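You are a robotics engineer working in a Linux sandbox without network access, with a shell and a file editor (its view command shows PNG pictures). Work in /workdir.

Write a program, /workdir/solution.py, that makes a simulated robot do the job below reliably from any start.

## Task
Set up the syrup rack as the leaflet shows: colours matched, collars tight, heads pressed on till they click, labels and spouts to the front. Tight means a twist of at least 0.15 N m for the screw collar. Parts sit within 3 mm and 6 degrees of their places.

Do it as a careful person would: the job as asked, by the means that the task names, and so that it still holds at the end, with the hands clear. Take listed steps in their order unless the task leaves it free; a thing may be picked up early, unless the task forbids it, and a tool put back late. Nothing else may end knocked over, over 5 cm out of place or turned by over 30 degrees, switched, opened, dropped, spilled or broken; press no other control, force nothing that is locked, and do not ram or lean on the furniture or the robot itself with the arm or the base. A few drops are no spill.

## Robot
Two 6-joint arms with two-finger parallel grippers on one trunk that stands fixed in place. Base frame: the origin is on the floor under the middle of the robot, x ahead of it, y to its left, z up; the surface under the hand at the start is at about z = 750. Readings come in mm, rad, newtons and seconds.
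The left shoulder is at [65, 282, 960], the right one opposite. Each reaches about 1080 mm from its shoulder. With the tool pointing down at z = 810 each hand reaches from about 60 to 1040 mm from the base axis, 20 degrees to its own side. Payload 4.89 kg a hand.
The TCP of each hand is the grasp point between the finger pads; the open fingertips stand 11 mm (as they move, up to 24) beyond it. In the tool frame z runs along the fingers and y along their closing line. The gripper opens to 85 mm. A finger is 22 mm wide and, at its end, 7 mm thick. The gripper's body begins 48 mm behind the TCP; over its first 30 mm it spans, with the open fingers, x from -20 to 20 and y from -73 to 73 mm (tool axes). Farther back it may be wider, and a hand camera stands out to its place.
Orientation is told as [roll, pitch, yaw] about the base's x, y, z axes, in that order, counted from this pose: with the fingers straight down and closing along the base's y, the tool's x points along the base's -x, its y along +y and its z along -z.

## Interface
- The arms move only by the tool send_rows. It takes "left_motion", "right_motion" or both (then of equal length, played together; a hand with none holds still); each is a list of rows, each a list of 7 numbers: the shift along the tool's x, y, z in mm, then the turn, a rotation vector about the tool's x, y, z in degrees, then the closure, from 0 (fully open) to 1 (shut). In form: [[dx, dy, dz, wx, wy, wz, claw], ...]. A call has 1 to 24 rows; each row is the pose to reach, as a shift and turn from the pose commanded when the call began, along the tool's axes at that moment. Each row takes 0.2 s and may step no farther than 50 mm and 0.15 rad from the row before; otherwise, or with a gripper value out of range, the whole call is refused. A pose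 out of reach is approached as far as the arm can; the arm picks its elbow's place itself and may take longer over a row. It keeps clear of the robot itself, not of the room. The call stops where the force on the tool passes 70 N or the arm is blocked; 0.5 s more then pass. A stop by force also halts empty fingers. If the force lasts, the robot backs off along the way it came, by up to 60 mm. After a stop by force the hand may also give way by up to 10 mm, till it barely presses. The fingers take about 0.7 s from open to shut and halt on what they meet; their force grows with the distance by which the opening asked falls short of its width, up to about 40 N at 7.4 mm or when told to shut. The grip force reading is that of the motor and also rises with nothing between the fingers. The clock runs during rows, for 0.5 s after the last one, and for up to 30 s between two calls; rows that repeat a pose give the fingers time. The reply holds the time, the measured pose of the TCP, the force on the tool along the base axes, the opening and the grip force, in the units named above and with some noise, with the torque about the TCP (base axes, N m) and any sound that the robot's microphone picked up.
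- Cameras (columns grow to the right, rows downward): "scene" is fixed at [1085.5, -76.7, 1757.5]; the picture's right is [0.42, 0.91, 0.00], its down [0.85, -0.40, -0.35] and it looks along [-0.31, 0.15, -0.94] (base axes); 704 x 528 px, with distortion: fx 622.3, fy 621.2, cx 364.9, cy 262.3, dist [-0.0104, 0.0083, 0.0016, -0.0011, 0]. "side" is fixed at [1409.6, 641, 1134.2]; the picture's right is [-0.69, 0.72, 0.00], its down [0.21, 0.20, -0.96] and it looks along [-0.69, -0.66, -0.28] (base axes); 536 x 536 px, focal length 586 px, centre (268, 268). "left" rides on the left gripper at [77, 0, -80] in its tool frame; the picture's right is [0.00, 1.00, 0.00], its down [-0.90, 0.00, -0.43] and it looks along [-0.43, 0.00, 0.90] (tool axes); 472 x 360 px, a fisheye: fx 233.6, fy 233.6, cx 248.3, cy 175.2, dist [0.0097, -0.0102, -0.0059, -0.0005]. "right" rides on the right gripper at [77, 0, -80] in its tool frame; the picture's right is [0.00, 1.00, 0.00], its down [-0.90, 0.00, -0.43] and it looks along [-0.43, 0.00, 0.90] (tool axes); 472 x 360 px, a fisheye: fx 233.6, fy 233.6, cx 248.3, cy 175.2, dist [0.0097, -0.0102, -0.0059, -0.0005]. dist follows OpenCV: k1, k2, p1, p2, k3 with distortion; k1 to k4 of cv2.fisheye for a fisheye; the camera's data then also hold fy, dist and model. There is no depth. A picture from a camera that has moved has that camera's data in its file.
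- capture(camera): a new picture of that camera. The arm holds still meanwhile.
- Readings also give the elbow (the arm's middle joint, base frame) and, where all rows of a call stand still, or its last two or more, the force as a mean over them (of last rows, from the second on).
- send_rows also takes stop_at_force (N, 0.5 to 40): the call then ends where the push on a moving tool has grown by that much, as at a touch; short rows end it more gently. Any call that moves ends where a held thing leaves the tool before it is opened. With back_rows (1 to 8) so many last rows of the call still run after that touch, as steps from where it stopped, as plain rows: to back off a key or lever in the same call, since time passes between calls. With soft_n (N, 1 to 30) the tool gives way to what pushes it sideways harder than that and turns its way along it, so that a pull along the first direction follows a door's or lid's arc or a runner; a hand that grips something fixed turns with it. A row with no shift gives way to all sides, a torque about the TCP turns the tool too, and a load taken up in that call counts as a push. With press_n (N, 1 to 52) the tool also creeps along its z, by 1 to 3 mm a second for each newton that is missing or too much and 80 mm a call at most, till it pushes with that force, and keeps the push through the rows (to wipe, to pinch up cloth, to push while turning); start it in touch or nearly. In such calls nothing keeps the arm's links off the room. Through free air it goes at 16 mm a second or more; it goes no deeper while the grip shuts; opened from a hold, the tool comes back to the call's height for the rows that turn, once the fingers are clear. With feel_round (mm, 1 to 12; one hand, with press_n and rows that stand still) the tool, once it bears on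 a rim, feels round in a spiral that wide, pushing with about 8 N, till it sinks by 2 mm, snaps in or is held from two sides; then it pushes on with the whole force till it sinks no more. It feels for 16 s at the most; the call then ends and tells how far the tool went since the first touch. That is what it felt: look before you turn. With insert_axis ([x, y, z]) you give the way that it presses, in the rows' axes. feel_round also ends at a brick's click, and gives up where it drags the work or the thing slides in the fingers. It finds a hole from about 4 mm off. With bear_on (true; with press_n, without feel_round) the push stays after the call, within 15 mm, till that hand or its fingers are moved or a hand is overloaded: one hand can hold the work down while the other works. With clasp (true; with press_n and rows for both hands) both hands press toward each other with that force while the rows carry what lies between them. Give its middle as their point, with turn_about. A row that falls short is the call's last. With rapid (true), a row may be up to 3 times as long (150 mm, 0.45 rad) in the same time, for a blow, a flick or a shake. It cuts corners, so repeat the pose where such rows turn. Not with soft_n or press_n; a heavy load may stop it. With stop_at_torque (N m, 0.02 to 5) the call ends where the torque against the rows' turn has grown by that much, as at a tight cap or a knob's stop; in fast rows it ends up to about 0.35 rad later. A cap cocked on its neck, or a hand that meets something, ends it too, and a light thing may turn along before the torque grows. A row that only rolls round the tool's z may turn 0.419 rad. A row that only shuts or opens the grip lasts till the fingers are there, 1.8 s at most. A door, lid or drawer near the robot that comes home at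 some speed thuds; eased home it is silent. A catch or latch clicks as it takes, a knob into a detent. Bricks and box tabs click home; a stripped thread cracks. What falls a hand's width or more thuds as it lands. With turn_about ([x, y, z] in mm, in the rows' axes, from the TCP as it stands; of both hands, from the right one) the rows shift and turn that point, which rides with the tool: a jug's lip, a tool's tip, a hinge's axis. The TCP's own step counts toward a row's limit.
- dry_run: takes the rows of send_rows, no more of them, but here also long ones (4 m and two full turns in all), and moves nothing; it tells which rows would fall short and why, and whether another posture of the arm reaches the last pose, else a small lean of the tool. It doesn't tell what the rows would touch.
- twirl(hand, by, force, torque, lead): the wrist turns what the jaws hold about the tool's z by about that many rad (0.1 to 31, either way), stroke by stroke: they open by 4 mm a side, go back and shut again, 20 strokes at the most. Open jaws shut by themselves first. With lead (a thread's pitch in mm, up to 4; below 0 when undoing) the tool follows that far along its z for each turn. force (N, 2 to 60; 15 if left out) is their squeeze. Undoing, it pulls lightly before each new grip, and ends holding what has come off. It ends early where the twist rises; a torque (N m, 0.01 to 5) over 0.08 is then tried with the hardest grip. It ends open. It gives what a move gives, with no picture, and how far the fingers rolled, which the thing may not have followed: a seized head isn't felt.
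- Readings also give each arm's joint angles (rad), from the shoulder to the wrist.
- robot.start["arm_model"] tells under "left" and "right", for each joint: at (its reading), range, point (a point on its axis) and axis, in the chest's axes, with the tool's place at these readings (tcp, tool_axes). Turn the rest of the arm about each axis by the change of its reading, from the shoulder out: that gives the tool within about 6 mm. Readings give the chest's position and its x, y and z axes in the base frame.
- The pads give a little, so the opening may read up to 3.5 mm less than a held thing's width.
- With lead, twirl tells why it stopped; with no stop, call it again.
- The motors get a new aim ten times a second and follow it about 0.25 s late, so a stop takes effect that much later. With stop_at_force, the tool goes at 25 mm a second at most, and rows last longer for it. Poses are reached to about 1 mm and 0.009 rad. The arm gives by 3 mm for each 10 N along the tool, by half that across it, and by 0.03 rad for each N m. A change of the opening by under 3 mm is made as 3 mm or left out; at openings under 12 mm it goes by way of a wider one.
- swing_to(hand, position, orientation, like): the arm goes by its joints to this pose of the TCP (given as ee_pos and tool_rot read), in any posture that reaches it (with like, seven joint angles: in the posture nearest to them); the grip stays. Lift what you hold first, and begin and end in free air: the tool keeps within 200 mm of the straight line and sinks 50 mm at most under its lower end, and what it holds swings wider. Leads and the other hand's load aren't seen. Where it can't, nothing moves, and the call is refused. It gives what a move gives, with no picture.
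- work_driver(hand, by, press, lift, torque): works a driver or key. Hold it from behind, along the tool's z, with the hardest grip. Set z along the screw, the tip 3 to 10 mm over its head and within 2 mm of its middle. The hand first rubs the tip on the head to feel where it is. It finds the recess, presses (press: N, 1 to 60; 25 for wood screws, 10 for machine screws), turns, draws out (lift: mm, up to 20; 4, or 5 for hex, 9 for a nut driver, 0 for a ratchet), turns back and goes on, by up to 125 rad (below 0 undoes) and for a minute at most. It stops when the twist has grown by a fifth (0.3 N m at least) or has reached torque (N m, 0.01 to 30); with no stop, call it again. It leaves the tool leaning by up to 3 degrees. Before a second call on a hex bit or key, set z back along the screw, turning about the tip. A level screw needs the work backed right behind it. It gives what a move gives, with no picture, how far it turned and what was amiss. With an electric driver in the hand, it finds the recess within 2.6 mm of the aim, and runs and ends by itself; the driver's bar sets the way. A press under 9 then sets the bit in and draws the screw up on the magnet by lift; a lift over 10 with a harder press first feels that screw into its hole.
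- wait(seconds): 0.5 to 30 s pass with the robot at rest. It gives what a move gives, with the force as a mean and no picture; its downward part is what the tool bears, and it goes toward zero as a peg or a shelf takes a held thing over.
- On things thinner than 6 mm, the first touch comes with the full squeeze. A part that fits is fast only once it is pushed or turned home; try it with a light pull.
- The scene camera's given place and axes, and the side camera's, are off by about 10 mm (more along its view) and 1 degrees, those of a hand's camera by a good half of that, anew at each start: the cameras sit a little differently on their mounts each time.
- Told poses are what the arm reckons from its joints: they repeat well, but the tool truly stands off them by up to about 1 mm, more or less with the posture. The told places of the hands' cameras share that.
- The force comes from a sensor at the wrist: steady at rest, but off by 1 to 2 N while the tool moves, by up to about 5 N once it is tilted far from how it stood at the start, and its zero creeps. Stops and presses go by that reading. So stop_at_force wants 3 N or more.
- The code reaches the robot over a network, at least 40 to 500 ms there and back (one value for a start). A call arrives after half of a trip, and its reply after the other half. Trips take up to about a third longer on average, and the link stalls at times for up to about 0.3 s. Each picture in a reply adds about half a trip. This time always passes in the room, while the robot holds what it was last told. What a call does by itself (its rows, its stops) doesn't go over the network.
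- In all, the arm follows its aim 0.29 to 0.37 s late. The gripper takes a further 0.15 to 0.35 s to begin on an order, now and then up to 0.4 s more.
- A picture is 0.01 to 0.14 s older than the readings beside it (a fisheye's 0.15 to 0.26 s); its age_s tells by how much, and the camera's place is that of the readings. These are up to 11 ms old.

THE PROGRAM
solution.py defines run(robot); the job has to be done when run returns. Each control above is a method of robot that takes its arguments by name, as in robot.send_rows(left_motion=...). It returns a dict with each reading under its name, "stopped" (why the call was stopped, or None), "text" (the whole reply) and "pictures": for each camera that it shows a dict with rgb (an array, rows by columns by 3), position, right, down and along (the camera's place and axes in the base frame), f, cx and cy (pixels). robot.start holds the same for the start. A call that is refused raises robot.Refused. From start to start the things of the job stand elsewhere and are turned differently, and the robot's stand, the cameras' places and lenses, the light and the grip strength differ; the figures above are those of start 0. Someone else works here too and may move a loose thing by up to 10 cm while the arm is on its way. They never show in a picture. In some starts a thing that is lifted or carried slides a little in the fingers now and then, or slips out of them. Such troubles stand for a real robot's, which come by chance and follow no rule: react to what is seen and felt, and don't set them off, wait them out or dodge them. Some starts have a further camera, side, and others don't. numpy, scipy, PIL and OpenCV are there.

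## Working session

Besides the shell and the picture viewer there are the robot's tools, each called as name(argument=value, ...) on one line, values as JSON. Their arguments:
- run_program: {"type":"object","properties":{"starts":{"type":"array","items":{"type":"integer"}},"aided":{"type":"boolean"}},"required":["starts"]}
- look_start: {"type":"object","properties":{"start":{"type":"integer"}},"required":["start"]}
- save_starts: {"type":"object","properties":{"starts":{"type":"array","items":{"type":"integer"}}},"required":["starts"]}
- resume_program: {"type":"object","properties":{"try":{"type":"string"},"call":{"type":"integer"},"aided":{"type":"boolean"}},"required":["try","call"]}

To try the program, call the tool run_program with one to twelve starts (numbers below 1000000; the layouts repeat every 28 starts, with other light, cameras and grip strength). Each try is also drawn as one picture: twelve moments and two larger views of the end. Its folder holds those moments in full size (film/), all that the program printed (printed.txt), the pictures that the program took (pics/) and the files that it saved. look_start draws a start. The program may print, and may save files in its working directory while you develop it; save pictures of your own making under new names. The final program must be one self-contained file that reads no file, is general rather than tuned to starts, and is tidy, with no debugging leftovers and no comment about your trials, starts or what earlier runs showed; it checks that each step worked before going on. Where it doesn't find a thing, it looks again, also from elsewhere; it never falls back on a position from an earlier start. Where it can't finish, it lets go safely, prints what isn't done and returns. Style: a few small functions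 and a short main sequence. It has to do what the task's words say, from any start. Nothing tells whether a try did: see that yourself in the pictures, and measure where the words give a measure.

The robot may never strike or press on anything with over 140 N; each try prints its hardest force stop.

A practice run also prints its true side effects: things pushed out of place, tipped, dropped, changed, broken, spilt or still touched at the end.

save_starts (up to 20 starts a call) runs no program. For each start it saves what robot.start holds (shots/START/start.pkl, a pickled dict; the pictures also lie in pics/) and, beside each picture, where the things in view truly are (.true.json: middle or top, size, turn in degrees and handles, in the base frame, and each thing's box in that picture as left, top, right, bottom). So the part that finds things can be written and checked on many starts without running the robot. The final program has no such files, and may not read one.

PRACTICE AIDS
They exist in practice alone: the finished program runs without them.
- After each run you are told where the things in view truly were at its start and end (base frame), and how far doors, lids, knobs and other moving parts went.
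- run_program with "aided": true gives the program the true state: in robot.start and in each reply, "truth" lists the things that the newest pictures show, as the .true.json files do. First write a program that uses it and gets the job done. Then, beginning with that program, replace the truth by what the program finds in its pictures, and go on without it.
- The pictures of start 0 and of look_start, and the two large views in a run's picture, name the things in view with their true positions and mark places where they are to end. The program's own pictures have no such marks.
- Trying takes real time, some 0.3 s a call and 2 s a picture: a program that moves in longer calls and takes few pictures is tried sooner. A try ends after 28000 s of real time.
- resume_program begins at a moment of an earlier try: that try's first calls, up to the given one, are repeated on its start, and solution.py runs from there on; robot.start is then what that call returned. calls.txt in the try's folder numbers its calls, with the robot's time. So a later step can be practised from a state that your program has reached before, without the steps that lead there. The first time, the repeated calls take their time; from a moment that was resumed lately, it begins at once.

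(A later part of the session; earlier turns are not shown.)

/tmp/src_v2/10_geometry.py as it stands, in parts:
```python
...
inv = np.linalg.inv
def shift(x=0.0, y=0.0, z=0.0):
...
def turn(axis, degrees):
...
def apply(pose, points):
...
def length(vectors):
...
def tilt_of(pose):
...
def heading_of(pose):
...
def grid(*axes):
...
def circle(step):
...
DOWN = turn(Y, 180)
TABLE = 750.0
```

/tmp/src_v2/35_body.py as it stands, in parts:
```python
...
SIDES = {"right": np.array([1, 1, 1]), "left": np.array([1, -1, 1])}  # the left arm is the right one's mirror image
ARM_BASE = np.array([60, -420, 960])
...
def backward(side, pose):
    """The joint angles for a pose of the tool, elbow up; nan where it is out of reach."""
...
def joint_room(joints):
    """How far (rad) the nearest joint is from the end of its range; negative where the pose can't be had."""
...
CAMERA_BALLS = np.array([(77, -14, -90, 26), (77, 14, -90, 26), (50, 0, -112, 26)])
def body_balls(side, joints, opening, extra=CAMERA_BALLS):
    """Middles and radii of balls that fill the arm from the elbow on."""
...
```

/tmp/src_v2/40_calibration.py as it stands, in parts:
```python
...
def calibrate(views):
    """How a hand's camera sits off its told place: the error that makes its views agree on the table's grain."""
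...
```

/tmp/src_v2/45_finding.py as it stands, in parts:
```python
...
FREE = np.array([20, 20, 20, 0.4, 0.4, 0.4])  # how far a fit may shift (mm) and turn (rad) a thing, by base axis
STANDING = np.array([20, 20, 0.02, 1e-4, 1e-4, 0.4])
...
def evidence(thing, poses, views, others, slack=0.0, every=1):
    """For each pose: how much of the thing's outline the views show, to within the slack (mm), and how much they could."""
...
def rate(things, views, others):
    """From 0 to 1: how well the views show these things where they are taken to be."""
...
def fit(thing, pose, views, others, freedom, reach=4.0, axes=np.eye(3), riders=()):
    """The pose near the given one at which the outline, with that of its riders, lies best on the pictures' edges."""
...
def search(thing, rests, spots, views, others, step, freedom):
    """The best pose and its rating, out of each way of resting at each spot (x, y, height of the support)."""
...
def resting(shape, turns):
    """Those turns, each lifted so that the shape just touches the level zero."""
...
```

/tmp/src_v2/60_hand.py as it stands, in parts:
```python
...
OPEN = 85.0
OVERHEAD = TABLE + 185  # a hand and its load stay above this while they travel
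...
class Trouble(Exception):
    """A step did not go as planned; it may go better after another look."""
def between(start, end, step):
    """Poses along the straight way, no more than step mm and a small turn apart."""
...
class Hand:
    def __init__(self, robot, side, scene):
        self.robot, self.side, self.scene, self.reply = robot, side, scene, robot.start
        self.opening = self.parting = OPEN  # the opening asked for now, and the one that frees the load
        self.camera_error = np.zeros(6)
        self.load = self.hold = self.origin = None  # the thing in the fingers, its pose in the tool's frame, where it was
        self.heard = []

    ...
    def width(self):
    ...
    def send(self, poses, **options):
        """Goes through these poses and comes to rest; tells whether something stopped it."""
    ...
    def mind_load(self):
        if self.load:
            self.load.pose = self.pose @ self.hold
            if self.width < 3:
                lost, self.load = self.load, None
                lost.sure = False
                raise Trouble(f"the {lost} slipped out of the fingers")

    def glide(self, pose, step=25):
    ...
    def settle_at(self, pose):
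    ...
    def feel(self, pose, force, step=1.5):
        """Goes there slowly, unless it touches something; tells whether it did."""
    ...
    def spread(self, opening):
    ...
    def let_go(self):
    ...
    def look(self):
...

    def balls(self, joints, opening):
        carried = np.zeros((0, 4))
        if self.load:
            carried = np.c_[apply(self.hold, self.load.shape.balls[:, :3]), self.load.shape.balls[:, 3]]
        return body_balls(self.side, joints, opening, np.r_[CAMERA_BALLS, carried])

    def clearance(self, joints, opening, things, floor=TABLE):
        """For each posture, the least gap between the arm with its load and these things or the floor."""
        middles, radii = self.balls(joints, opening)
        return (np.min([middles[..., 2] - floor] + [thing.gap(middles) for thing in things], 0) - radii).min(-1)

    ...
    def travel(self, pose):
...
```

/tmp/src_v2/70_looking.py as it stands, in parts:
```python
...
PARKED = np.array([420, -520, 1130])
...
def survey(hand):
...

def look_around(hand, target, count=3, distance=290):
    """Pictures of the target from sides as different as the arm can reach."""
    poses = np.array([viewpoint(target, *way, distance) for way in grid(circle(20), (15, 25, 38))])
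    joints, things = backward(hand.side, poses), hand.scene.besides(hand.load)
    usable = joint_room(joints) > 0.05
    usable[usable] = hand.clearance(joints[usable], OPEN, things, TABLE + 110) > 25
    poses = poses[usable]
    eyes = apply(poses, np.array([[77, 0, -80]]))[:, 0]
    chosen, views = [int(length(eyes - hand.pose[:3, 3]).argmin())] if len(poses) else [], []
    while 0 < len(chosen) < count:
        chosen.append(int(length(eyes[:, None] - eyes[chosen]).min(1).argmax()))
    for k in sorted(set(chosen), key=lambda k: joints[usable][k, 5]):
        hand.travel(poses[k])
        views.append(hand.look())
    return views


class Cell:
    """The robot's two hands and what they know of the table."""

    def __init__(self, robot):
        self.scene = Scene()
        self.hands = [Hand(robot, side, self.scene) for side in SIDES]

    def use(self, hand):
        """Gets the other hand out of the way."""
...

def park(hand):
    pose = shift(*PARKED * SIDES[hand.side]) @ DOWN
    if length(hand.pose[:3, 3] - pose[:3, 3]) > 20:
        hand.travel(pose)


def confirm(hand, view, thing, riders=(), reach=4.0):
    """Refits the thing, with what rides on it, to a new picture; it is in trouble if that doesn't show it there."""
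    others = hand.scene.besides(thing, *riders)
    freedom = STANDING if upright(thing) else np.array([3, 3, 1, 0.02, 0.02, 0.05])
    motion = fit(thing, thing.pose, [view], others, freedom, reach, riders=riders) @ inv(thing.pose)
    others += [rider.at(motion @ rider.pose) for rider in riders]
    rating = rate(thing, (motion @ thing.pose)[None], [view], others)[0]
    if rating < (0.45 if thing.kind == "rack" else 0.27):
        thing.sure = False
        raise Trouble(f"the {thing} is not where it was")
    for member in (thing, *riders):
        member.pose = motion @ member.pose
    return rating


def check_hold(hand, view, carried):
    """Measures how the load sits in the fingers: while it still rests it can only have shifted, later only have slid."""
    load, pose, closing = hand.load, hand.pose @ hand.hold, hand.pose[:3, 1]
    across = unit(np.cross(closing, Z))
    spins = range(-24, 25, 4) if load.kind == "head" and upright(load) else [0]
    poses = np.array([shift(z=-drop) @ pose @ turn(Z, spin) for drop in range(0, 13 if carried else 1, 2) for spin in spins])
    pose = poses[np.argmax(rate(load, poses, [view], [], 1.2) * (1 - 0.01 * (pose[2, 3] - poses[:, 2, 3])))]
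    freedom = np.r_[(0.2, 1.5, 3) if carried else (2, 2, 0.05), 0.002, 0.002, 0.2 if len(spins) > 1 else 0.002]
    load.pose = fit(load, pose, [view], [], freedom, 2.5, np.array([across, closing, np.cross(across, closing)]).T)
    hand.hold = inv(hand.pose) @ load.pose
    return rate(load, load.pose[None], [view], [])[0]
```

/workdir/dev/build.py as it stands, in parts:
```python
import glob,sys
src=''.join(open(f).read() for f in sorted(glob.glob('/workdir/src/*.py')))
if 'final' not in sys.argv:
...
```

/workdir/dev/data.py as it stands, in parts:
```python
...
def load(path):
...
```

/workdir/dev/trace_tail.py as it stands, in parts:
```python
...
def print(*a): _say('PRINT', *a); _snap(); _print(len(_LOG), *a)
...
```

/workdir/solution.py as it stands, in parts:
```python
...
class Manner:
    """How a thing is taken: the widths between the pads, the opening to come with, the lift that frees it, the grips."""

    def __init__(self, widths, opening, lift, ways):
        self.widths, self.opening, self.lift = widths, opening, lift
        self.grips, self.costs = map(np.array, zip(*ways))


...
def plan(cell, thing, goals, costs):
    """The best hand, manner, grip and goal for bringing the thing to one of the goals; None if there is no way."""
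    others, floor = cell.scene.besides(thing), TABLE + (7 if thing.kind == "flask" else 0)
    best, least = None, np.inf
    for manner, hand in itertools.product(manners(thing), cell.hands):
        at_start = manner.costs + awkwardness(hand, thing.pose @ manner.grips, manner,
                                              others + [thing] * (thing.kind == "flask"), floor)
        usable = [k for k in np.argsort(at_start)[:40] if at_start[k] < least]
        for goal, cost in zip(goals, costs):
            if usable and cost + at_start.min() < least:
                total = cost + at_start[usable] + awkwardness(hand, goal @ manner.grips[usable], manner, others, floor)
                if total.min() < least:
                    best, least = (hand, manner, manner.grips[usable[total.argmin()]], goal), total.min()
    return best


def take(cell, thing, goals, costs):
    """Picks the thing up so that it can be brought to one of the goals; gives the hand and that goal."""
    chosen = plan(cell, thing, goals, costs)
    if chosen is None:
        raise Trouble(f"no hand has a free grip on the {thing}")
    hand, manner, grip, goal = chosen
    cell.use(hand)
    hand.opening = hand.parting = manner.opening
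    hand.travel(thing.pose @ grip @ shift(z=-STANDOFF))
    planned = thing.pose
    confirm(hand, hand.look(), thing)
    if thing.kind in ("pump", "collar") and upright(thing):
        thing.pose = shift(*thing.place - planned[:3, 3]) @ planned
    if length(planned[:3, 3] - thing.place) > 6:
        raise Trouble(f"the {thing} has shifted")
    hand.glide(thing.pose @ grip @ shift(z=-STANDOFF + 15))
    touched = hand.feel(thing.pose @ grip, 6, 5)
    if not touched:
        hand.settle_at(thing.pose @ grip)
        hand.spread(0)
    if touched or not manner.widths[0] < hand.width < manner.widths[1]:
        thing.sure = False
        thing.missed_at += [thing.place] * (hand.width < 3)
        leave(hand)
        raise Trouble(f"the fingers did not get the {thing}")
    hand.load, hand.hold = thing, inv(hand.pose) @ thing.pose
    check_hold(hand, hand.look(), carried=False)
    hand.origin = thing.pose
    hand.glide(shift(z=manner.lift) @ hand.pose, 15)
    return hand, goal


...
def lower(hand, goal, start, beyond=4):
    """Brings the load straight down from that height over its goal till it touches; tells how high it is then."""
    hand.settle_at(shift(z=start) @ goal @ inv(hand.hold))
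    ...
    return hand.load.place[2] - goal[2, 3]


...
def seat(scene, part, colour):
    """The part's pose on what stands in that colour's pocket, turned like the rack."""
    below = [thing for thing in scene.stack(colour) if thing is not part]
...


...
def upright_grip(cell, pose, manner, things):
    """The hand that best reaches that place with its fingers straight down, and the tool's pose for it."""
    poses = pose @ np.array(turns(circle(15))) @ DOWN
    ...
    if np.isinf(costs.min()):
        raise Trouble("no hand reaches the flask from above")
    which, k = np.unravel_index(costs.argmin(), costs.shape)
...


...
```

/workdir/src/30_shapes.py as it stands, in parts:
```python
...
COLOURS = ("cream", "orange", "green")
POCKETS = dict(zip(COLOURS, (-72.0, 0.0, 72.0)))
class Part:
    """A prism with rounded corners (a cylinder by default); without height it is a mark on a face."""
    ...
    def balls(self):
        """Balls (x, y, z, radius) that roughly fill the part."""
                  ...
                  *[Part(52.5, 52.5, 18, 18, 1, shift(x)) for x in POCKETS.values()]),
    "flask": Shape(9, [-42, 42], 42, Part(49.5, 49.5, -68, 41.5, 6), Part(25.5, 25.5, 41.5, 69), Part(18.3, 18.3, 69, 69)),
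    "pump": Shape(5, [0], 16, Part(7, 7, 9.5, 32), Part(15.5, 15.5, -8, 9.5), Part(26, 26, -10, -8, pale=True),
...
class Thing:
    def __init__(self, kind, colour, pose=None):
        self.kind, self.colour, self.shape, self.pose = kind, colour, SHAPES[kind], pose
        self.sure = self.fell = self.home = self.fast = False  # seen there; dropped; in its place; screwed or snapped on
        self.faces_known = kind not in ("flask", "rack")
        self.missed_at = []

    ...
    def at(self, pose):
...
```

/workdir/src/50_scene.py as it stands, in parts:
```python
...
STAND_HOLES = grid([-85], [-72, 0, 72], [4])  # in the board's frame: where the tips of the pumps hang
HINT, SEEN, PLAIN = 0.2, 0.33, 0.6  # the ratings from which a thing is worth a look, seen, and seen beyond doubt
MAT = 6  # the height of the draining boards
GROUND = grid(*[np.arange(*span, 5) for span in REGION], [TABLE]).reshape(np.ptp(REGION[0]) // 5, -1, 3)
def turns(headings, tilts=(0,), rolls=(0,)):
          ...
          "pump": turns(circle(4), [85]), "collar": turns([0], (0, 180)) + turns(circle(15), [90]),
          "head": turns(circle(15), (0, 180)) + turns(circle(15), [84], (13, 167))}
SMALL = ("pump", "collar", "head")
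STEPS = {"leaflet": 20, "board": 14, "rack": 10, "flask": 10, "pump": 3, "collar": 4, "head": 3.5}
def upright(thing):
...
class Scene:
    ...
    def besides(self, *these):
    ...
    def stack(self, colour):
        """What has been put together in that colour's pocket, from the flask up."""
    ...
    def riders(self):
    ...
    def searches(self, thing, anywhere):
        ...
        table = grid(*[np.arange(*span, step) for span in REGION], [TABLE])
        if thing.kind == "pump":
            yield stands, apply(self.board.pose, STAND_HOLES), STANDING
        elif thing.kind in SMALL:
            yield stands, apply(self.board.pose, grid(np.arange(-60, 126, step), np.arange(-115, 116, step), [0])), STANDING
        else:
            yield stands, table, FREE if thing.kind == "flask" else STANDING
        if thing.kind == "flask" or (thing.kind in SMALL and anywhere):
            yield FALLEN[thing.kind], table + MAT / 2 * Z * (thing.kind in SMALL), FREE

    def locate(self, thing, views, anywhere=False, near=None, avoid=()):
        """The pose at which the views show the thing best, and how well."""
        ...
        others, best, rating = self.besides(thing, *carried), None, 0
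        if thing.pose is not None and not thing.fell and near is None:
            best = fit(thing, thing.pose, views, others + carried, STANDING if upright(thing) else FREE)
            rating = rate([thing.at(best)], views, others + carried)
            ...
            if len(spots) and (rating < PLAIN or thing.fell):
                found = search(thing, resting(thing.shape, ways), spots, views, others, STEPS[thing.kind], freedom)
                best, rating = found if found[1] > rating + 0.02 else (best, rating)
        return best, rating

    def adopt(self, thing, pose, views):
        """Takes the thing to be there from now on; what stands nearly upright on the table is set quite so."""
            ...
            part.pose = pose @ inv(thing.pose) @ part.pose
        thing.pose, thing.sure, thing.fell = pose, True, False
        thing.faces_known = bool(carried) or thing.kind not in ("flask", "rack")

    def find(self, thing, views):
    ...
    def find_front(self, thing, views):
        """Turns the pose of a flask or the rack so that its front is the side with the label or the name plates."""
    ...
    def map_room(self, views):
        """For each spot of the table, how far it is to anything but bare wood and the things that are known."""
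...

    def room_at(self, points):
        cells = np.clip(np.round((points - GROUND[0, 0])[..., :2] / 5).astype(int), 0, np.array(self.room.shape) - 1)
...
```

```bash
cd /workdir && python3 - <<'E'
import re
def sub(f,a,b):
    s=open(f).read(); assert s.count(a)==1,(f,a,s.count(a)); open(f,'w').write(s.replace(a,b))
sub('src/30_shapes.py','Part(49.5, 49.5, -68, 41.5, 6)','Part(49.5, 49.5, -68.7, 41.5, 6)')
sub('src/30_shapes.py','''        self.sure = self.fell = self.home = self.fast = False  # seen there; dropped; in its place; screwed or snapped on
''','''        self.sure = self.vouched = self.fell = False  # seen there; seen there again after a doubt; dropped since
        self.home = self.fast = False  # in its place in the rack; screwed or snapped on
''')
sub('src/50_scene.py','''"head": turns(circle(15), (0, 180)) + turns(circle(15), [84], (13, 167))}''',
 '''"head": turns(circle(15), (0, 180)) + turns(circle(15), [84], (13, 167)) + turns(circle(15), [31], [90])}''')
sub('src/50_scene.py','''        thing.pose, thing.sure, thing.fell = pose, True, False
''','''        thing.vouched = thing.pose is not None and length(pose[:3, 3] - thing.place) < 4
        thing.pose, thing.sure, thing.fell = pose, True, False
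''')
sub('src/50_scene.py','''    def room_at(self, points):''','''    def other_thing_at(self, place):
        """Whether something that has no part in the job stood at this place from the start."""
        return self.room_at(place) == 0 and (self.board.pose is None or self.board.gap(place[None])[0] > 25)

    def room_at(self, points):''')
sub('src/50_scene.py','''                found = search(thing, resting(thing.shape, ways), spots, views, others, STEPS[thing.kind], freedom)
                best, rating = found if found[1] > rating + 0.02 else (best, rating)
''','''                pose, merit = search(thing, resting(thing.shape, ways), spots, views, others, STEPS[thing.kind], freedom)
                merit *= 0.65 if thing.kind in SMALL and anywhere and self.other_thing_at(pose[:3, 3]) else 1
                best, rating = (pose, merit) if merit > rating + 0.02 else (best, rating)
''')
sub('src/50_scene.py','''        if thing.pose is not None and not thing.fell and near is None:
''','''        if thing.pose is not None and not thing.fell and not len(avoid):
''')
sub('src/50_scene.py','''        if thing.kind == "pump":
            yield stands, apply(self.board.pose, STAND_HOLES), STANDING
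        elif thing.kind in SMALL:
            yield stands, apply(self.board.pose, grid(np.arange(-60, 126, step), np.arange(-115, 116, step), [0])), STANDING
        else:
            yield stands, table, FREE if thing.kind == "flask" else STANDING
''','''        if thing.kind not in SMALL:
            yield stands, table, FREE if thing.kind == "flask" else STANDING
        elif self.board.pose is not None:
            spots = STAND_HOLES if thing.kind == "pump" else grid(np.arange(-60, 126, step), np.arange(-115, 116, step), [0])
            yield stands, apply(self.board.pose, spots), STANDING
''')
sub('src/60_hand.py','''        self.load = self.hold = self.origin = None  # the thing in the fingers, its pose in the tool's frame, where it was
''','''        self.load = self.hold = None  # the thing in the fingers, and its pose in the tool's frame
''')
sub('src/60_hand.py','''            if self.width < 3:
                lost, self.load = self.load, None
                lost.sure = False
                raise Trouble(f"the {lost} slipped out of the fingers")
''','''            if self.width < 3 or "left the tool" in (self.reply["stopped"] or ""):
                lost, self.load, self.opening = self.load, None, self.parting
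                lost.sure, lost.fell = False, True
                raise Trouble(f"the {lost} slipped out of the fingers")
''')
s=open('src/70_looking.py').read()
s=s[:s.index('class Cell:')].replace('def look_around(hand, target, count=3, distance=290):','def look_around(hand, target, count, distance):')+'''def park(hand):
    pose = shift(*PARKED * SIDES[hand.side]) @ DOWN
    if length(hand.pose[:3, 3] - pose[:3, 3]) > 20:
        hand.travel(pose)


class Cell:
    """The robot's two hands and what they know of the table."""

    def __init__(self, robot):
        self.scene = Scene()
        self.hands = [Hand(robot, side, self.scene) for side in SIDES]

    def use(self, hand):
        """Gets the other hand out of the way."""
        for other in self.hands:
            if other is not hand:
                park(other)
        return hand

    def free_hands(self, place):
        return sorted((hand for hand in self.hands if not hand.load),
                      key=lambda hand: length(ARM_BASE * SIDES[hand.side] - place))

    def look_at(self, place, count, distance):
        return look_around(self.use(self.free_hands(place)[0]), place, count, distance)

    def get_to_know(self):
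        scene, views = self.scene, []
        for hand in self.hands:
            hand.glide(shift(z=60) @ hand.pose)
        for hand in self.hands:
            own = survey(self.use(hand))
            hand.camera_error = calibrate(own)
            views += own
        for thing in (scene.leaflet, scene.board, scene.rack, *scene.flasks.values()):
            scene.find(thing, views)
        if scene.board.sure:
            views += self.look_at(scene.board.place + 45 * scene.board.pose[:3, 0], 3, 290)
        for thing in scene.things:
            if thing.kind in SMALL:
                scene.find(thing, views)
        for thing in scene.things:
            if thing.sure and not thing.faces_known:
                scene.find_front(thing, views)
        scene.map_room(views)

    def hints(self, thing, views, tried):
        """Places worth a close look: where the thing was last, then what resembles it in ever more pictures."""
        if thing.pose is not None:
            yield thing.place
        hands = self.free_hands(Z if thing.pose is None else thing.place)
        for hand in [None] * bool(views) + hands:
            views += survey(self.use(hand)) if hand else []
            for _ in range(3 if hand is hands[-1] else 1):
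                pose, rating = self.scene.locate(thing, views, True, avoid=tried)
                if rating > (HINT if hand is hands[-1] else SEEN):
                    yield pose[:3, 3]

    def look_for(self, thing):
        scene, views, tried, finds = self.scene, [], [], []
        for place in self.hints(thing, views, tried):
            height = place[2] if thing.kind == "pump" and not thing.fell else TABLE + thing.shape.girth / 2
            close = self.look_at(np.r_[place[:2], height], 4, 240 + 1.4 * thing.shape.girth)
            views += close
            if thing.kind in SMALL:
                scene.find(scene.board, views)
            finds.append((*scene.locate(thing, close, True, place, tried), close))
            tried.append(place)
            if finds[-1][1] > CLEAR:
                break
        pose, rating, close = max(finds, key=lambda find: find[1], default=(None, 0, None))
        if rating < SEEN:
            raise Trouble(f"the {thing} is nowhere to be seen")
        scene.adopt(thing, pose, close)
        if not thing.faces_known:
            scene.find_front(thing, views)

    def know(self, thing):
        """Makes sure that the thing's pose is known, and which side is its front."""
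        if not thing.sure:
            self.look_for(thing)
        if not thing.faces_known and upright(thing):
            self.scene.find_front(thing, self.look_at(thing.place, 4, 260))


def refit(view, things, others, reach):
    """The motion that lays these things, as one, on the picture's edges, and how well it shows them then."""
    first, *riders = things
    freedom = STANDING.copy() if upright(first) else FREE / 10
    freedom[5] *= 1e-3 if first.kind in ("pump", "collar") else 1
    motion = fit(first, first.pose, [view], others, freedom, reach, riders=riders) @ inv(first.pose)
    return motion, rate([thing.at(motion @ thing.pose) for thing in things], [view], others)


def confirm(scene, view, things):
    """Refits things that sit together to a new picture; it is trouble if that doesn't show them there."""
    tight, loose = (refit(view, things, scene.besides(*things), reach) for reach in (1.5, 5))
    motion, rating = loose if loose[1] > tight[1] + 0.06 else tight
    doubted = scene.rack if things[0].home else things[0]
    if rating < (0.42 if things[0] is scene.rack else 0.27) * (0.5 if doubted.vouched else 1):
        doubted.sure = False
        raise Trouble(f"the {things[0]} is not where it was")
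    for thing in things if upright(things[0]) else ():
        thing.pose = motion @ thing.pose
    return rating


def sight_head(view, head, others=()):
    """Measures where a head is and how it is turned, at the height that it is taken to have; gives its rating."""
    poses = head.pose @ np.array(turns(range(-24, 25, 4)))
    poses = poses[np.argmax(np.divide(*evidence(head, poses, [view], list(others), 1.2)))], head.pose
    fits = [head.at(fit(head, pose, [view], list(others), STANDING / 4, 3)) for pose in poses]
    ratings = [rate([each], [view], others) for each in fits]
    head.pose = fits[np.argmax(ratings)].pose
    return max(ratings)
'''
open('src/70_looking.py','w').write(s)
sub('src/50_scene.py','HINT, SEEN, PLAIN = 0.2, 0.33, 0.6  # the ratings from which a thing is worth a look, seen, and seen beyond doubt',
 'HINT, SEEN, CLEAR, PLAIN = 0.2, 0.33, 0.47, 0.6  # rising ratings: worth a look, seen, clearly the thing, no better pose')
E
cat > src/80_handling.py <<'E'

# ---------------------------------------------------------------- choosing grips and places

STANDOFF = 75
IN_POCKET = 59  # the height of a flask's middle over that of the rack
SEATS = {"pump": 79, "collar": 65, "head": 112}  # and of the other parts over that of the flask
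MEETING = np.array([570, 0, 1090])  # where one hand passes a thing to the other


def grips(rolls, leans, points, backs, cost=0):
    """Poses of the tool in a thing's frame that come at a point of it, each with a cost for hanging back."""
    return [(shift(*point) @ turn(Z, roll) @ turn(Y, lean) @ DOWN @ shift(z=-back), cost + (back - backs[0]) / 8)
            for roll, lean, point, back in itertools.product(rolls, leans, points, backs)]


class Manner:
    """How a thing is taken: the widths between the pads, the opening to come with, the lift that frees it, the grips."""

    def __init__(self, widths, opening, lift, ways):
        self.widths, self.opening, self.lift = widths, opening, lift
        self.grips, self.costs = map(np.array, zip(*ways))


def head_grips(leans, back):
    """The spout must lie between the fingers, and is best turned away from the camera, where it would hide the stem."""
    return [way for rolls, cost in (((242, 255, 270, 285, 298), 0), ((62, 118), 1), ((75, 90, 105), 3))
            for way in grips(rolls, leans, [3 * Z], [back], cost)]


LEANS = range(-90, 91, 15)
BY_TOP = {
    "flask": Manner((46, 54), 68, 45, grips(circle(90), LEANS, (32 * Z, 8 * Z), (0, 8, 15))),
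    "pump": Manner((12, 20), 40, 135, grips(circle(15), range(-30, 31, 10), [-3 * Z], [22])),
    "collar": Manner((31, 39), 54, 35, grips(circle(15), range(-20, 21, 10), [0 * Z], [17])),
    "head": Manner((21, 29), 46, 35, head_grips(range(-30, 31, 10), 19)),
    "rack": Manner((16, 24), 42, 20, grips((90, 270), range(-20, 21, 10), (-35 * X, 35 * X), [20])),
}
BY_EDGES = Manner((46, 68), 78, 45, grips([roll for roll in circle(15) if roll % 90], LEANS, np.outer((32, 8, -20), Z), (0, 8), 12))
BY_FOOT = {  # for what has fallen over: these leave the top free for the other hand
    "pump": Manner((12, 20), 40, 60, grips(circle(10), (-105, -90, -75), [-30 * Z], (17, 20))),
    "collar": Manner((31, 39), 54, 40, grips(circle(10), [-90], [-6 * Z], [15]) + grips(circle(15), (170, 180, 190), [-5 * Z], [17])),
    "head": Manner((14, 22), 38, 40, grips(circle(10), (-105, -90, -75), [-12.5 * Z], (17, 20))
                   + grips(circle(15), (170, 180, 190), [-6 * Z], [24])),
}
FROM_A_HAND = {**BY_TOP, "head": Manner((21, 29), 46, 35, head_grips([0], 23))}


def awkwardness(hand, poses, manner, things, floor=TABLE):
    """For each pose of the tool, a cost for its tilt and for nearness to things and the arm's limits; inf if too near."""
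    stations = np.stack([poses @ shift(z=-back) for back in (0, 18, 42, STANDOFF)]
                        + [shift(z=share * manner.lift) @ poses for share in (0.4, 1)], 1)
    joints = backward(hand.side, stations)
    room, gap = joint_room(joints).min(1), np.full(len(poses), -1.0)
    room[np.abs(joints - joints[:, :1]).max((1, 2)) > 1] = -1
    if (room > 0).any():
        gap[room > 0] = hand.clearance(joints[room > 0], manner.opening, things, floor, empty=True).min(1)
    tilt = np.degrees(np.arccos(np.clip(-poses[:, 2, 2], -1, 1)))
    cost = np.maximum(9 - gap, 0) ** 2 / 6 + np.maximum(0.3 - room, 0) * 15 + tilt / 20 + (tilt / 45) ** 3
    return np.where(gap > 1, cost, np.inf)


def plan(cell, thing, goals, costs):
    """The best hand, manner, grip and goal for bringing the thing to one of the goals; None if there is no way."""
    flask = thing.kind == "flask"
    others, floor, best, least = cell.scene.besides(thing), TABLE + 7 * flask, None, np.inf
    for manner, hand in itertools.product([BY_TOP[thing.kind]] + [BY_EDGES] * (flask and not upright(thing)), cell.hands):
        at_start = manner.costs + awkwardness(hand, thing.pose @ manner.grips, manner, others + [thing] * flask, floor)
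        usable = [k for k in np.argsort(at_start)[:40] if at_start[k] < least]
        for goal, cost in zip(goals, costs):
            if usable and cost + at_start.min() < least:
                total = cost + at_start[usable] + awkwardness(hand, goal @ manner.grips[usable], manner, others, floor)
                if total.min() < least:
                    best, least = (hand, manner, manner.grips[usable[total.argmin()]], goal), total.min()
    return best


def meeting_cost(cell, giver, taker, thing, low, top):
    """The best pose in the air for passing the thing from the grip low to the grip top, and a cost; inf if none will do."""
    toward = turn(X, -SIDES[taker.side][1] * np.array(1))[1, 2] > 0
    slants = [turn(X, angle if toward else -angle) for angle in (0, 30, 50)]
    poses = np.array([shift(*MEETING) @ slant @ spin for slant in slants for spin in turns(circle(20))])
    backs = np.array([shift(z=-back) for back in (0, 12, 30, STANDOFF + 30)])
    joints = [backward(hand.side, (poses @ grip)[:, None] @ backs) for hand, grip in ((giver, low), (taker, top))]
    room = np.minimum(*[joint_room(each).min(1) * (np.abs(each - each[:, :1]).max((1, 2)) < 1) for each in joints])
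    best, least = None, np.inf
    for k in [k for k in np.argsort(-room)[:4] if room[k] > 0.1]:
        gaps = []
        for hands, (still, moving), manner in (((giver, taker), joints, FROM_A_HAND), ((taker, giver), joints[::-1], BY_FOOT)):
            held = np.mean((BY_FOOT if manner is FROM_A_HAND else FROM_A_HAND)[thing.kind].widths)
            (these, radii), (those, also) = (body_balls(hands[0].side, still[k, 0], held),
                                             body_balls(hands[1].side, moving[k], manner[thing.kind].opening))
            gaps += [(length(those[..., None, :] - these) - radii - also[:, None]).min(),
                     hands[1].clearance(moving[k], OPEN, cell.scene.besides(thing), OVERHEAD - 40, empty=True).min()]
        cost = np.maximum(8 - min(gaps), 0) + np.maximum(0.5 - room[k], 0) * 5
        if min(gaps) > 2 and cost < least:
            best, least = poses[k], cost
    return best, least


def plan_passing(cell, thing, goals):
    """For a fallen part: the hand that picks it up and its grip, the meeting, the hand that takes over, its grip and goal."""
    others, low, top, pairs = cell.scene.besides(thing), BY_FOOT[thing.kind], FROM_A_HAND[thing.kind], []
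    for giver, taker in (cell.hands, cell.hands[::-1]):
        picks = low.costs + awkwardness(giver, thing.pose @ low.grips, low, others)
        drops = np.array([top.costs + awkwardness(taker, goal @ top.grips, top, others) for goal in goals])
        for j, k in itertools.product(np.argsort(picks)[:6], np.argsort(drops.min(0))[:24]):
            pairs.append((picks[j] + drops[:, k].min(), giver, low.grips[j], taker, top.grips[k], goals[drops[:, k].argmin()]))
    best, least = None, np.inf
    for cost, giver, low_grip, taker, top_grip, goal in sorted(pairs, key=lambda pair: pair[0]):
        if cost < least:
            meeting, more = meeting_cost(cell, giver, taker, thing, low_grip, top_grip)
            if cost + more < least:
                best, least = (giver, low_grip, meeting, taker, top_grip, goal), cost + more
    return best


def pocket(scene, colour):
    return scene.rack.pose @ shift(POCKETS[colour], 0, IN_POCKET)


def seat(scene, part, colour):
    """The part's pose on what stands in that colour's pocket, turned like the rack."""
    below = [thing for thing in scene.stack(colour) if thing is not part]
    height = pocket(scene, colour)[2, 3] + SEATS[part.kind]
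    return shift(*below[-1].place[:2], height) @ turn(Z, heading_of(scene.rack.pose))


def free_spots(scene, thing):
    """Poses in which the thing could wait, with a cost for each: a pump in its stand, all else on bare table."""
    rests = resting(thing.shape, turns(circle(30)))
    if thing.kind == "pump":
        spots = apply(scene.board.pose, STAND_HOLES)
        costs = np.array([np.inf if any(pump.gap(spot[None] + 60 * Z) < 10 for pump in scene.besides(thing, scene.board))
                          else 0 for spot in spots])
    else:
        spots = GROUND[::5, ::5].reshape(-1, 3)
        gaps = np.min([other.gap(spots + height * Z) for other in scene.besides(thing) for height in (10, 120)], 0)
        costs = (np.maximum(130 - gaps, 0) / 15 + length(spots - scene.rack.place) / 200
                 + np.maximum(length((spots - ARM_BASE)[:, :2]) - 740, 0) / 20)
        costs[(scene.room_at(spots) < 48) | (gaps < 55)] = np.inf
    best = [k for k in np.argsort(costs)[:40:5] if np.isfinite(costs[k])]
    return [shift(*spots[k]) @ rest for k in best for rest in rests], np.repeat(costs[best], len(rests))


def easiest(hand, goals, costs):
    """The goal to which the hand can best bring its load; None if there is none."""
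    if len(goals):
        total = costs + awkwardness(hand, np.array(goals) @ inv(hand.hold), BY_TOP[hand.load.kind], hand.scene.besides(hand.load))
        return goals[total.argmin()] if np.isfinite(total.min()) else None


def from_above(cell, pose, manner, things):
    """The hand that best reaches that place with its fingers straight down, and the tool's pose for it."""
    poses = pose @ np.array(turns(circle(15))) @ DOWN
    costs = np.array([awkwardness(hand, poses, manner, things) + length(hand.pose[:3, 3] - pose[:3, 3]) / 50
                      - poses[:, :3, 0] @ hand.pose[:3, 0] for hand in cell.hands])
    if np.isinf(costs.min()):
        raise Trouble("no hand reaches the flask from above")
    which, k = np.unravel_index(costs.argmin(), costs.shape)
    return cell.use(cell.hands[which]), poses[k]
E
cat > src/85_moves.py <<'E'

# ---------------------------------------------------------------- taking and placing

SPIRAL = sorted((spot for spot in grid(range(-3, 4), range(-3, 4)) @ [[1, 0, 0], [0.5, 0.866, 0]] if length(spot) < 3.1), key=length)


def stand_by(hand, pose, opening):
    """Goes to where the fingers point at that pose from a little way off."""
    hand.opening = hand.parting = opening
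    hand.travel(pose @ shift(z=-STANDOFF))


def leave(hand):
    hand.let_go()
    hand.glide(hand.pose @ shift(z=-STANDOFF), 15)


def close_on(hand, thing, manner, grip):
    """Comes in from the stand-off and shuts the fingers, which have to find the thing's width."""
    hand.glide(thing.pose @ grip @ shift(z=15 - STANDOFF))
    touched = hand.feel(thing.pose @ grip, 6, 5)
    if not touched:
        hand.settle_at(thing.pose @ grip)
        hand.spread(0)
    if touched or not manner.widths[0] < hand.width < manner.widths[1]:
        thing.sure = False
        thing.missed_at += [thing.place] * (hand.width < 3)
        leave(hand)
        raise Trouble(f"the fingers did not get the {thing}")
    hand.load, hand.hold = thing, inv(grip)


def pick_up(hand, thing, manner, grip):
    stand_by(hand, thing.pose @ grip, manner.opening)
    planned = thing.place
    confirm(hand.scene, hand.look(), [thing])
    if length(planned - thing.place) > 6:
        raise Trouble(f"the {thing} has shifted")
    close_on(hand, thing, manner, grip)
    hand.glide(shift(z=manner.lift) @ hand.pose, 15)


def pass_over(cell, thing, giver, low, meeting, taker, top, goal):
    """One hand picks a fallen part up by its foot and holds it out, and the other takes it by its top."""
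    pick_up(cell.use(giver), thing, BY_FOOT[thing.kind], low)
    giver.travel(meeting @ low)
    giver.settle_at(meeting @ low)
    taker.opening = taker.parting = FROM_A_HAND[thing.kind].opening
    taker.travel(meeting @ top @ shift(z=-STANDOFF - 30))
    close_on(taker, thing, FROM_A_HAND[thing.kind], top)
    leave(giver)
    return cell.use(taker), goal


def take(cell, thing, goals, costs):
    """Gets the thing into a hand that can bring it to one of the goals; gives the hand and that goal."""
    for hand in cell.hands:
        if hand.load:
            goal = easiest(hand, goals, costs) if hand.load is thing and tilt_of(hand.hold) > 110 else None
            if goal is not None:
                return cell.use(hand), goal
            put_away(cell.use(hand))
            raise Trouble(f"the {thing} has to be taken anew")
    fallen = thing.kind in SMALL and tilt_of(thing.pose) > 40
    chosen = plan_passing(cell, thing, goals) if fallen else plan(cell, thing, goals, costs)
    if chosen is None:
        raise Trouble(f"no hand has a free grip on the {thing}")
    if fallen:
        return pass_over(cell, thing, *chosen)
    hand, manner, grip, goal = chosen
    pick_up(cell.use(hand), thing, manner, grip)
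    return hand, goal


def lower(hand, goal, start, beyond):
    """Brings the load straight down from that height over its goal till it touches; tells how high it is then."""
    hand.settle_at(shift(z=start) @ goal @ inv(hand.hold))
    if not hand.feel(shift(z=-start - beyond) @ hand.pose, 16 if hand.load.kind == "rack" else 5):
        hand.glide(shift(z=start + beyond) @ hand.pose, 15)
        hand.scene.rack.sure = hand.load is hand.scene.rack
        raise Trouble(f"there is nothing under the {hand.load}")
    return hand.load.place[2] - goal[2, 3]


def feel_in(hand, goal, start, sunk, pitch, offsets):
    """Lowers the load at spots round about its goal; tells whether it got below the height sunk at one of them."""
    height = start
    for offset in offsets:
        height = lower(hand, shift(*pitch * offset) @ goal, min(start, height + 3), 8)
        if height < sunk:
            return True
    hand.glide(shift(z=start - height) @ hand.pose, 15)
    return False


def insert(hand, goal, start, sunk, pitch, under):
    """Lowers the load into its place. If it meets a rim, a look makes sure of what is under it before it feels about."""
    part, before = hand.load, under[0].place
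    try:
        done = feel_in(hand, goal, start, sunk, pitch, SPIRAL[:7 if part.kind == "head" else 1])
        if not done:
            confirm(hand.scene, hand.look(), under)
            done = feel_in(hand, shift(*under[0].place - before) @ goal, start, sunk, pitch, SPIRAL)
    except Trouble:
        if part.fell:
            part.pose, part.fell = goal, False
        raise
    if not done:
        put_away(hand)
        raise Trouble(f"the {part} does not go into its place")


def set_down(hand, goal):
    thing, start = hand.load, 145 if hand.load.kind == "pump" else 45
    hand.travel(shift(z=start + 5) @ goal @ inv(hand.hold))
    if thing.kind == "pump":
        feel_in(hand, goal, start, 25, 1.5, SPIRAL)
    lower(hand, goal, min(start, thing.place[2] - goal[2, 3] + 2), 14)
    leave(hand)
    thing.pose, thing.sure = goal, False


def put_away(hand):
    """Sets the load down where it is safe and out of the way."""
    thing = hand.load
    goal = easiest(hand, *free_spots(hand.scene, thing)) if thing.kind != "rack" else None
    if goal is None:
        goal = shift(*thing.place[:2], TABLE) @ resting(thing.shape, [shift(*-thing.place) @ thing.pose])[0]
    set_down(hand, goal)
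E
cat > src/90_job.py <<'E'

# ---------------------------------------------------------------- the steps of the leaflet
# Each step does the next thing that is needed, and answers True once it finds its work done.

LOOSE = 5  # how much higher a collar sits before it is screwed on
ON_STEM = 11  # how much higher a head is when the rim of its skirt rests on the stem
TWIST = 0.28


def stand_aside(cell, flask):
    """Stands the flask upright on a free spot; if it is hemmed in, a neighbour goes first."""
    loose = [other for other in cell.scene.flasks.values() if other.sure and not other.home]
    for each in sorted(loose, key=lambda other: length(other.place - flask.place)):
        goals, costs = free_spots(cell.scene, each)
        if plan(cell, each, goals, costs):
            return set_down(*take(cell, each, goals, costs))
    raise Trouble(f"no hand has a free grip on the {flask}")


def right_flask(cell, colour):
    flask = cell.scene.flasks[colour]
    cell.know(flask)
    for hand in cell.hands:
        if hand.load:
            return put_away(cell.use(hand))
    return upright(flask) or stand_aside(cell, flask)


def reach_shortfall(racks):
    """For each pose of the rack: by how much (mm) its farthest pocket lies beyond the easy reach of a hand."""
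    pockets = apply(racks, grid(list(POCKETS.values()), [0], [0]))
    right, left = (length((pockets - ARM_BASE * mirror)[..., :2]).max(-1) for mirror in SIDES.values())
    return np.maximum(np.maximum(right - 875, left - 850), 0)


def rack_places(scene):
    """Poses for the rack, best first: better within reach of both hands, on bare table and near to where it stands."""
    rack = scene.rack
    ways = grid(np.arange(-160, 161, 8), np.arange(-160, 161, 8), np.arange(-90, 91, 6))
    poses = np.array([shift(x, y) @ rack.pose @ turn(Z, angle) for x, y, angle in ways])
    outline = grid(np.linspace(-115, 115, 13), [-43, 0, 43], [0])
    shortfall, room = reach_shortfall(poses), scene.room_at(apply(poses, outline)).min(1)
    costs = shortfall / 4 + length(ways[:, :2]) / 100 + np.abs(ways[:, 2]) / 90 + np.maximum(20 - room, 0) / 10
    usable, found = (room >= 10) & (shortfall < reach_shortfall(rack.pose) - 10), []
    for k in np.argsort(np.where(usable, costs, np.inf))[:min(600, usable.sum())]:
        way = apply(np.array(between(rack.pose, poses[k], 30)), outline) + 12 * Z
        if len(found) < 20 and min(other.gap(way[len(way) // 3:]).min() for other in scene.besides(rack)) > 8:
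            found.append(k)
    return poses[found], costs[found]


def set_up_rack(cell):
    """Brings the rack within reach of both hands, unless it is so already."""
    rack = cell.scene.rack
    cell.know(rack)
    for hand in cell.hands:
        if hand.load:
            return put_away(hand)
    poses, costs = rack_places(cell.scene) if reach_shortfall(rack.pose) > 10 else ([], [])
    if not plan(cell, rack, poses, costs):
        return True
    hand, goal = take(cell, rack, poses, costs)
    hand.glide(shift(z=20) @ goal @ inv(hand.hold), 15)
    lower(hand, goal, 16, 8)
    release(hand, goal, [rack])


def sits(part, goal, slack=3):
    """Whether the part is at its goal, or not yet all the way down."""
    off = part.place - goal[:3, 3]
    return length(off[:2]) < 6 and -6 < off[2] < 16 and tilt_of(part.pose) < slack


def release(hand, goal, *groups):
    """Lets the load go at its goal, and looks whether it and the things with it are as they should be."""
    part = hand.load
    leave(hand)
    part.pose = goal
    view = hand.look()
    try:
        for things in groups:
            confirm(hand.scene, view, things)
    except Trouble:
        part.sure = part.fast
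        raise


def seat_flask(cell, colour):
    scene, flask = cell.scene, cell.scene.flasks[colour]
    cell.know(scene.rack)
    cell.know(flask)
    goal, held = pocket(scene, colour), any(hand.load for hand in cell.hands)
    flask.home = not held and sits(flask, goal) and abs(heading_of(inv(goal) @ flask.pose)) < 12
    if flask.home:
        return True
    if not held and not (upright(flask) and plan(cell, flask, [goal], [0])):
        return stand_aside(cell, flask)
    hand, goal = take(cell, flask, [goal], [0])
    hand.travel(shift(z=110) @ goal @ inv(hand.hold))
    under = [scene.rack, *scene.riders()]
    confirm(scene, hand.look(), under)
    insert(hand, pocket(scene, colour), 50, 22, 1.4, under)
    release(hand, pocket(scene, colour), under, [flask])


def bring(cell, part, colour, rise, spins):
    """Takes the part and holds it over its flask; gives the hand and the part's goal as measured from there."""
    scene = cell.scene
    aim = seat(scene, part, colour)
    hand, goal = take(cell, part, [aim @ spin for spin in spins], np.zeros(len(spins)))
    hand.travel(shift(z=rise) @ goal @ inv(hand.hold))
    confirm(scene, hand.look(), scene.stack(colour))
    return hand, seat(scene, part, colour) @ inv(aim) @ goal


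def is_home(cell, part, colour):
    cell.know(cell.scene.rack)
    cell.know(part)
    held = any(hand.load is part for hand in cell.hands)
    part.home = part.fast or (not held and sits(part, seat(cell.scene, part, colour), 12))
    return part.home


def insert_pump(cell, colour):
    pump = cell.scene.pumps[colour]
    if is_home(cell, pump, colour):
        return True
    hand, goal = bring(cell, pump, colour, 150, turns(circle(30)))
    under = cell.scene.stack(colour)
    insert(hand, goal, 140, 20, 1.5, under)
    release(hand, goal, under + [pump])


def put_on_collar(cell, collar, colour):
    hand, goal = bring(cell, collar, colour, 80, turns(circle(30)))
    under = cell.scene.stack(colour)
    insert(hand, goal, 66, 26, 1.5, under)
    release(hand, shift(z=LOOSE) @ goal, under + [collar])


def twirl(hand, by):
    """Turns what is between the fingers; tells how far they rolled and whether the twist rose to that of a tight collar."""
    hand.reply = hand.robot.twirl(hand=hand.side, by=by, force=20, torque=TWIST, lead=3 if by > 0 else -3)
    return abs(hand.reply["fingers rolled"]), "twist" in (hand.reply["stopped"] or "")


def tighten_collar(cell, collar, colour):
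    scene = cell.scene
    goal = shift(z=LOOSE + 17) @ seat(scene, collar, colour)
    hand, pose = from_above(cell, goal, BY_TOP["collar"], scene.besides(collar))
    stand_by(hand, pose, BY_TOP["collar"].opening)
    confirm(scene, hand.look(), scene.stack(colour))
    pose[:2, 3] = collar.place[:2]
    if hand.feel(pose, 6, 5):
        leave(hand)
        raise Trouble(f"something is in the way over the {scene.flasks[colour]}")
    rolled, collar.fast = twirl(hand, 18)
    if collar.fast and rolled < 5:  # stiff so early, it may be cocked on its thread
        twirl(hand, -rolled - 1.5)
        hand.let_go()
        hand.feel(pose, 6)
        collar.fast = twirl(hand, 18)[1]
    leave(hand)
    collar.pose = seat(scene, collar, colour) @ shift(z=0 if collar.fast else LOOSE)
    confirm(scene, hand.look(), scene.stack(colour))


def fit_collar(cell, colour):
    collar = cell.scene.collars[colour]
    if not is_home(cell, collar, colour):
        return put_on_collar(cell, collar, colour)
    return collar.fast or tighten_collar(cell, collar, colour)


def press(hand, force):
    """Presses straight down and eases off again; tells whether something clicked."""
    free, hand.heard = hand.push, []
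    hand.feel(shift(z=-30) @ hand.pose, min(force, 40), 2)
    if force > 40 and not any("snap" in sound for sound in hand.heard):
        hand.send([hand.pose] * 12, press_n=force)
    for _ in range(4):
        if hand.push > free + 3:
            hand.glide(shift(z=(hand.push - free) / 2.4) @ hand.pose, 8)
    return any("snap" in sound for sound in hand.heard)


def aim_at_stem(hand, goal, colour):
    """Finds the stem's height by touch and then, from just above it, the head's place over it; gives the head's goal."""
    scene, head = hand.scene, hand.load
    height = lower(hand, shift(*5 * hand.pose[:3, 1]) @ goal, ON_STEM + 15, 0)
    hand.hold = inv(hand.pose) @ shift(z=ON_STEM - height) @ head.pose
    hand.settle_at(shift(z=ON_STEM + 3) @ goal @ inv(hand.hold))
    view, (_, *under) = hand.look(), scene.stack(colour)
    sight_head(view, head)
    hand.hold = inv(hand.pose) @ head.pose
    motion, _ = refit(view, under, [head], 3)
    for thing in under:
        thing.pose = motion @ thing.pose
    return seat(scene, head, colour)


def face_front(hand, goal):
    """Turns the head in the fingers about its own axis till the spout points to the front."""
    head = hand.load
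    hand.glide(head.pose @ turn(Z, heading_of(inv(head.pose) @ goal)) @ inv(hand.hold), 12)


def check_head(hand, head, colour):
    """Lets the head go and looks whether it stays on its stem, and how it is turned."""
    if hand.load:
        leave(hand)
    head.pose = shift(*seat(hand.scene, head, colour)[:3, 3] + 6 * (not head.fast) * Z) @ turn(Z, heading_of(head.pose))
    if sight_head(hand.look(), head) < HINT and not head.fast:
        head.sure, head.home = False, False
        raise Trouble(f"the {head} did not stay on its stem")


def put_on_head(cell, head, colour):
    hand, goal = bring(cell, head, colour, 60, [np.eye(4)])
    goal = aim_at_stem(hand, goal, colour)
    insert(hand, goal, ON_STEM + 3, ON_STEM - 2.1, 1.0, cell.scene.stack(colour)[1:])
    sight_head(hand.look(), head)
    hand.hold = inv(hand.pose) @ head.pose
    face_front(hand, goal)
    head.fast = press(hand, 40)
    check_head(hand, head, colour)


def press_head(cell, head, colour):
    """Presses on the head's top with the tips of the shut fingers."""
    hand, pose = from_above(cell, shift(z=12 + 24 + 8) @ head.pose, BY_TOP["head"], cell.scene.besides(head))
    stand_by(hand, pose, 0)
    hand.feel(shift(z=-20) @ pose, 5, 5)
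    head.fast = press(hand, 50)
    hand.parting = BY_TOP["head"].opening
    hand.glide(pose @ shift(z=-STANDOFF + 25), 15)
    hand.let_go()
    check_head(hand, head, colour)


def turn_head(cell, head, colour):
    goal = seat(cell.scene, head, colour)
    hand, manner, grip, _ = plan(cell, head, [goal], [0]) or [None] * 4
    if hand is None:
        raise Trouble(f"no hand has a free grip on the {head}")
    stand_by(cell.use(hand), head.pose @ grip, manner.opening)
    sight_head(hand.look(), head)
    if abs(heading_of(inv(goal) @ head.pose)) > 3:
        close_on(hand, head, manner, grip)
        face_front(hand, goal)
        check_head(hand, head, colour)


def fit_head(cell, colour):
    head = cell.scene.heads[colour]
    if not is_home(cell, head, colour):
        return put_on_head(cell, head, colour)
    if not head.fast:
        return press_head(cell, head, colour)
    return abs(heading_of(inv(cell.scene.rack.pose) @ head.pose)) < 3.5 or turn_head(cell, head, colour)


# ---------------------------------------------------------------- the job

def persist(step, cell, *arguments):
    """Repeats the step till its work is done; if that doesn't come about, the hands are emptied."""
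    for _ in range(10):
        try:
            if step(cell, *arguments):
                return True
        except (Trouble, cell.hands[0].robot.Refused) as trouble:
            print(trouble)
    for hand in cell.hands:
        if hand.load:
            put_away(cell.use(hand))
    return False


def run(robot):
    cell, colours = Cell(robot), COLOURS
    try:
        cell.get_to_know()
        cell.know(cell.scene.rack)
        for colour in colours:
            persist(right_flask, cell, colour)
        persist(set_up_rack, cell)
        for step, work in ((seat_flask, "flask"), (insert_pump, "pump"), (fit_collar, "collar"), (fit_head, "head")):
            done = [colour for colour in colours if persist(step, cell, colour)]
            for colour in set(colours) - set(done):
                print(f"Not done: the {colour} set, from its {work} on.")
            colours = done
        cell.use(None)
    except (Trouble, robot.Refused) as trouble:
        print(f"Not done: the rack is unfinished, because {trouble}.")
E
python3 - <<'E'
def sub(f,a,b):
    s=open(f).read(); assert s.count(a)==1,(f,a,s.count(a)); open(f,'w').write(s.replace(a,b))
import os; os.chdir('/workdir')
sub('src/60_hand.py','''    def balls(self, joints, opening):
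        carried = np.zeros((0, 4))
        if self.load:
            carried = np.c_[apply(self.hold, self.load.shape.balls[:, :3]), self.load.shape.balls[:, 3]]
        return body_balls(self.side, joints, opening, np.r_[CAMERA_BALLS, carried])

    def clearance(self, joints, opening, things, floor=TABLE):
        """For each posture, the least gap between the arm with its load and these things or the floor."""
        middles, radii = self.balls(joints, opening)
''','''    def clearance(self, joints, opening, things, floor=TABLE, empty=False):
        """For each posture, the least gap between the arm with its load and these things or the floor."""
        extra = CAMERA_BALLS
        if self.load and not empty:
            extra = np.r_[extra, np.c_[apply(self.hold, self.load.shape.balls[:, :3]), self.load.shape.balls[:, 3]]]
        middles, radii = body_balls(self.side, joints, opening, extra)
''')
sub('src/80_handling.py','''    toward = turn(X, -SIDES[taker.side][1] * np.array(1))[1, 2] > 0
    slants = [turn(X, angle if toward else -angle) for angle in (0, 30, 50)]
''','''    slants = [turn(X, angle * SIDES[taker.side][1]) for angle in (0, 30, 50)]
''')
E
python3 dev/build.py
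```

```text
1719 lines
```

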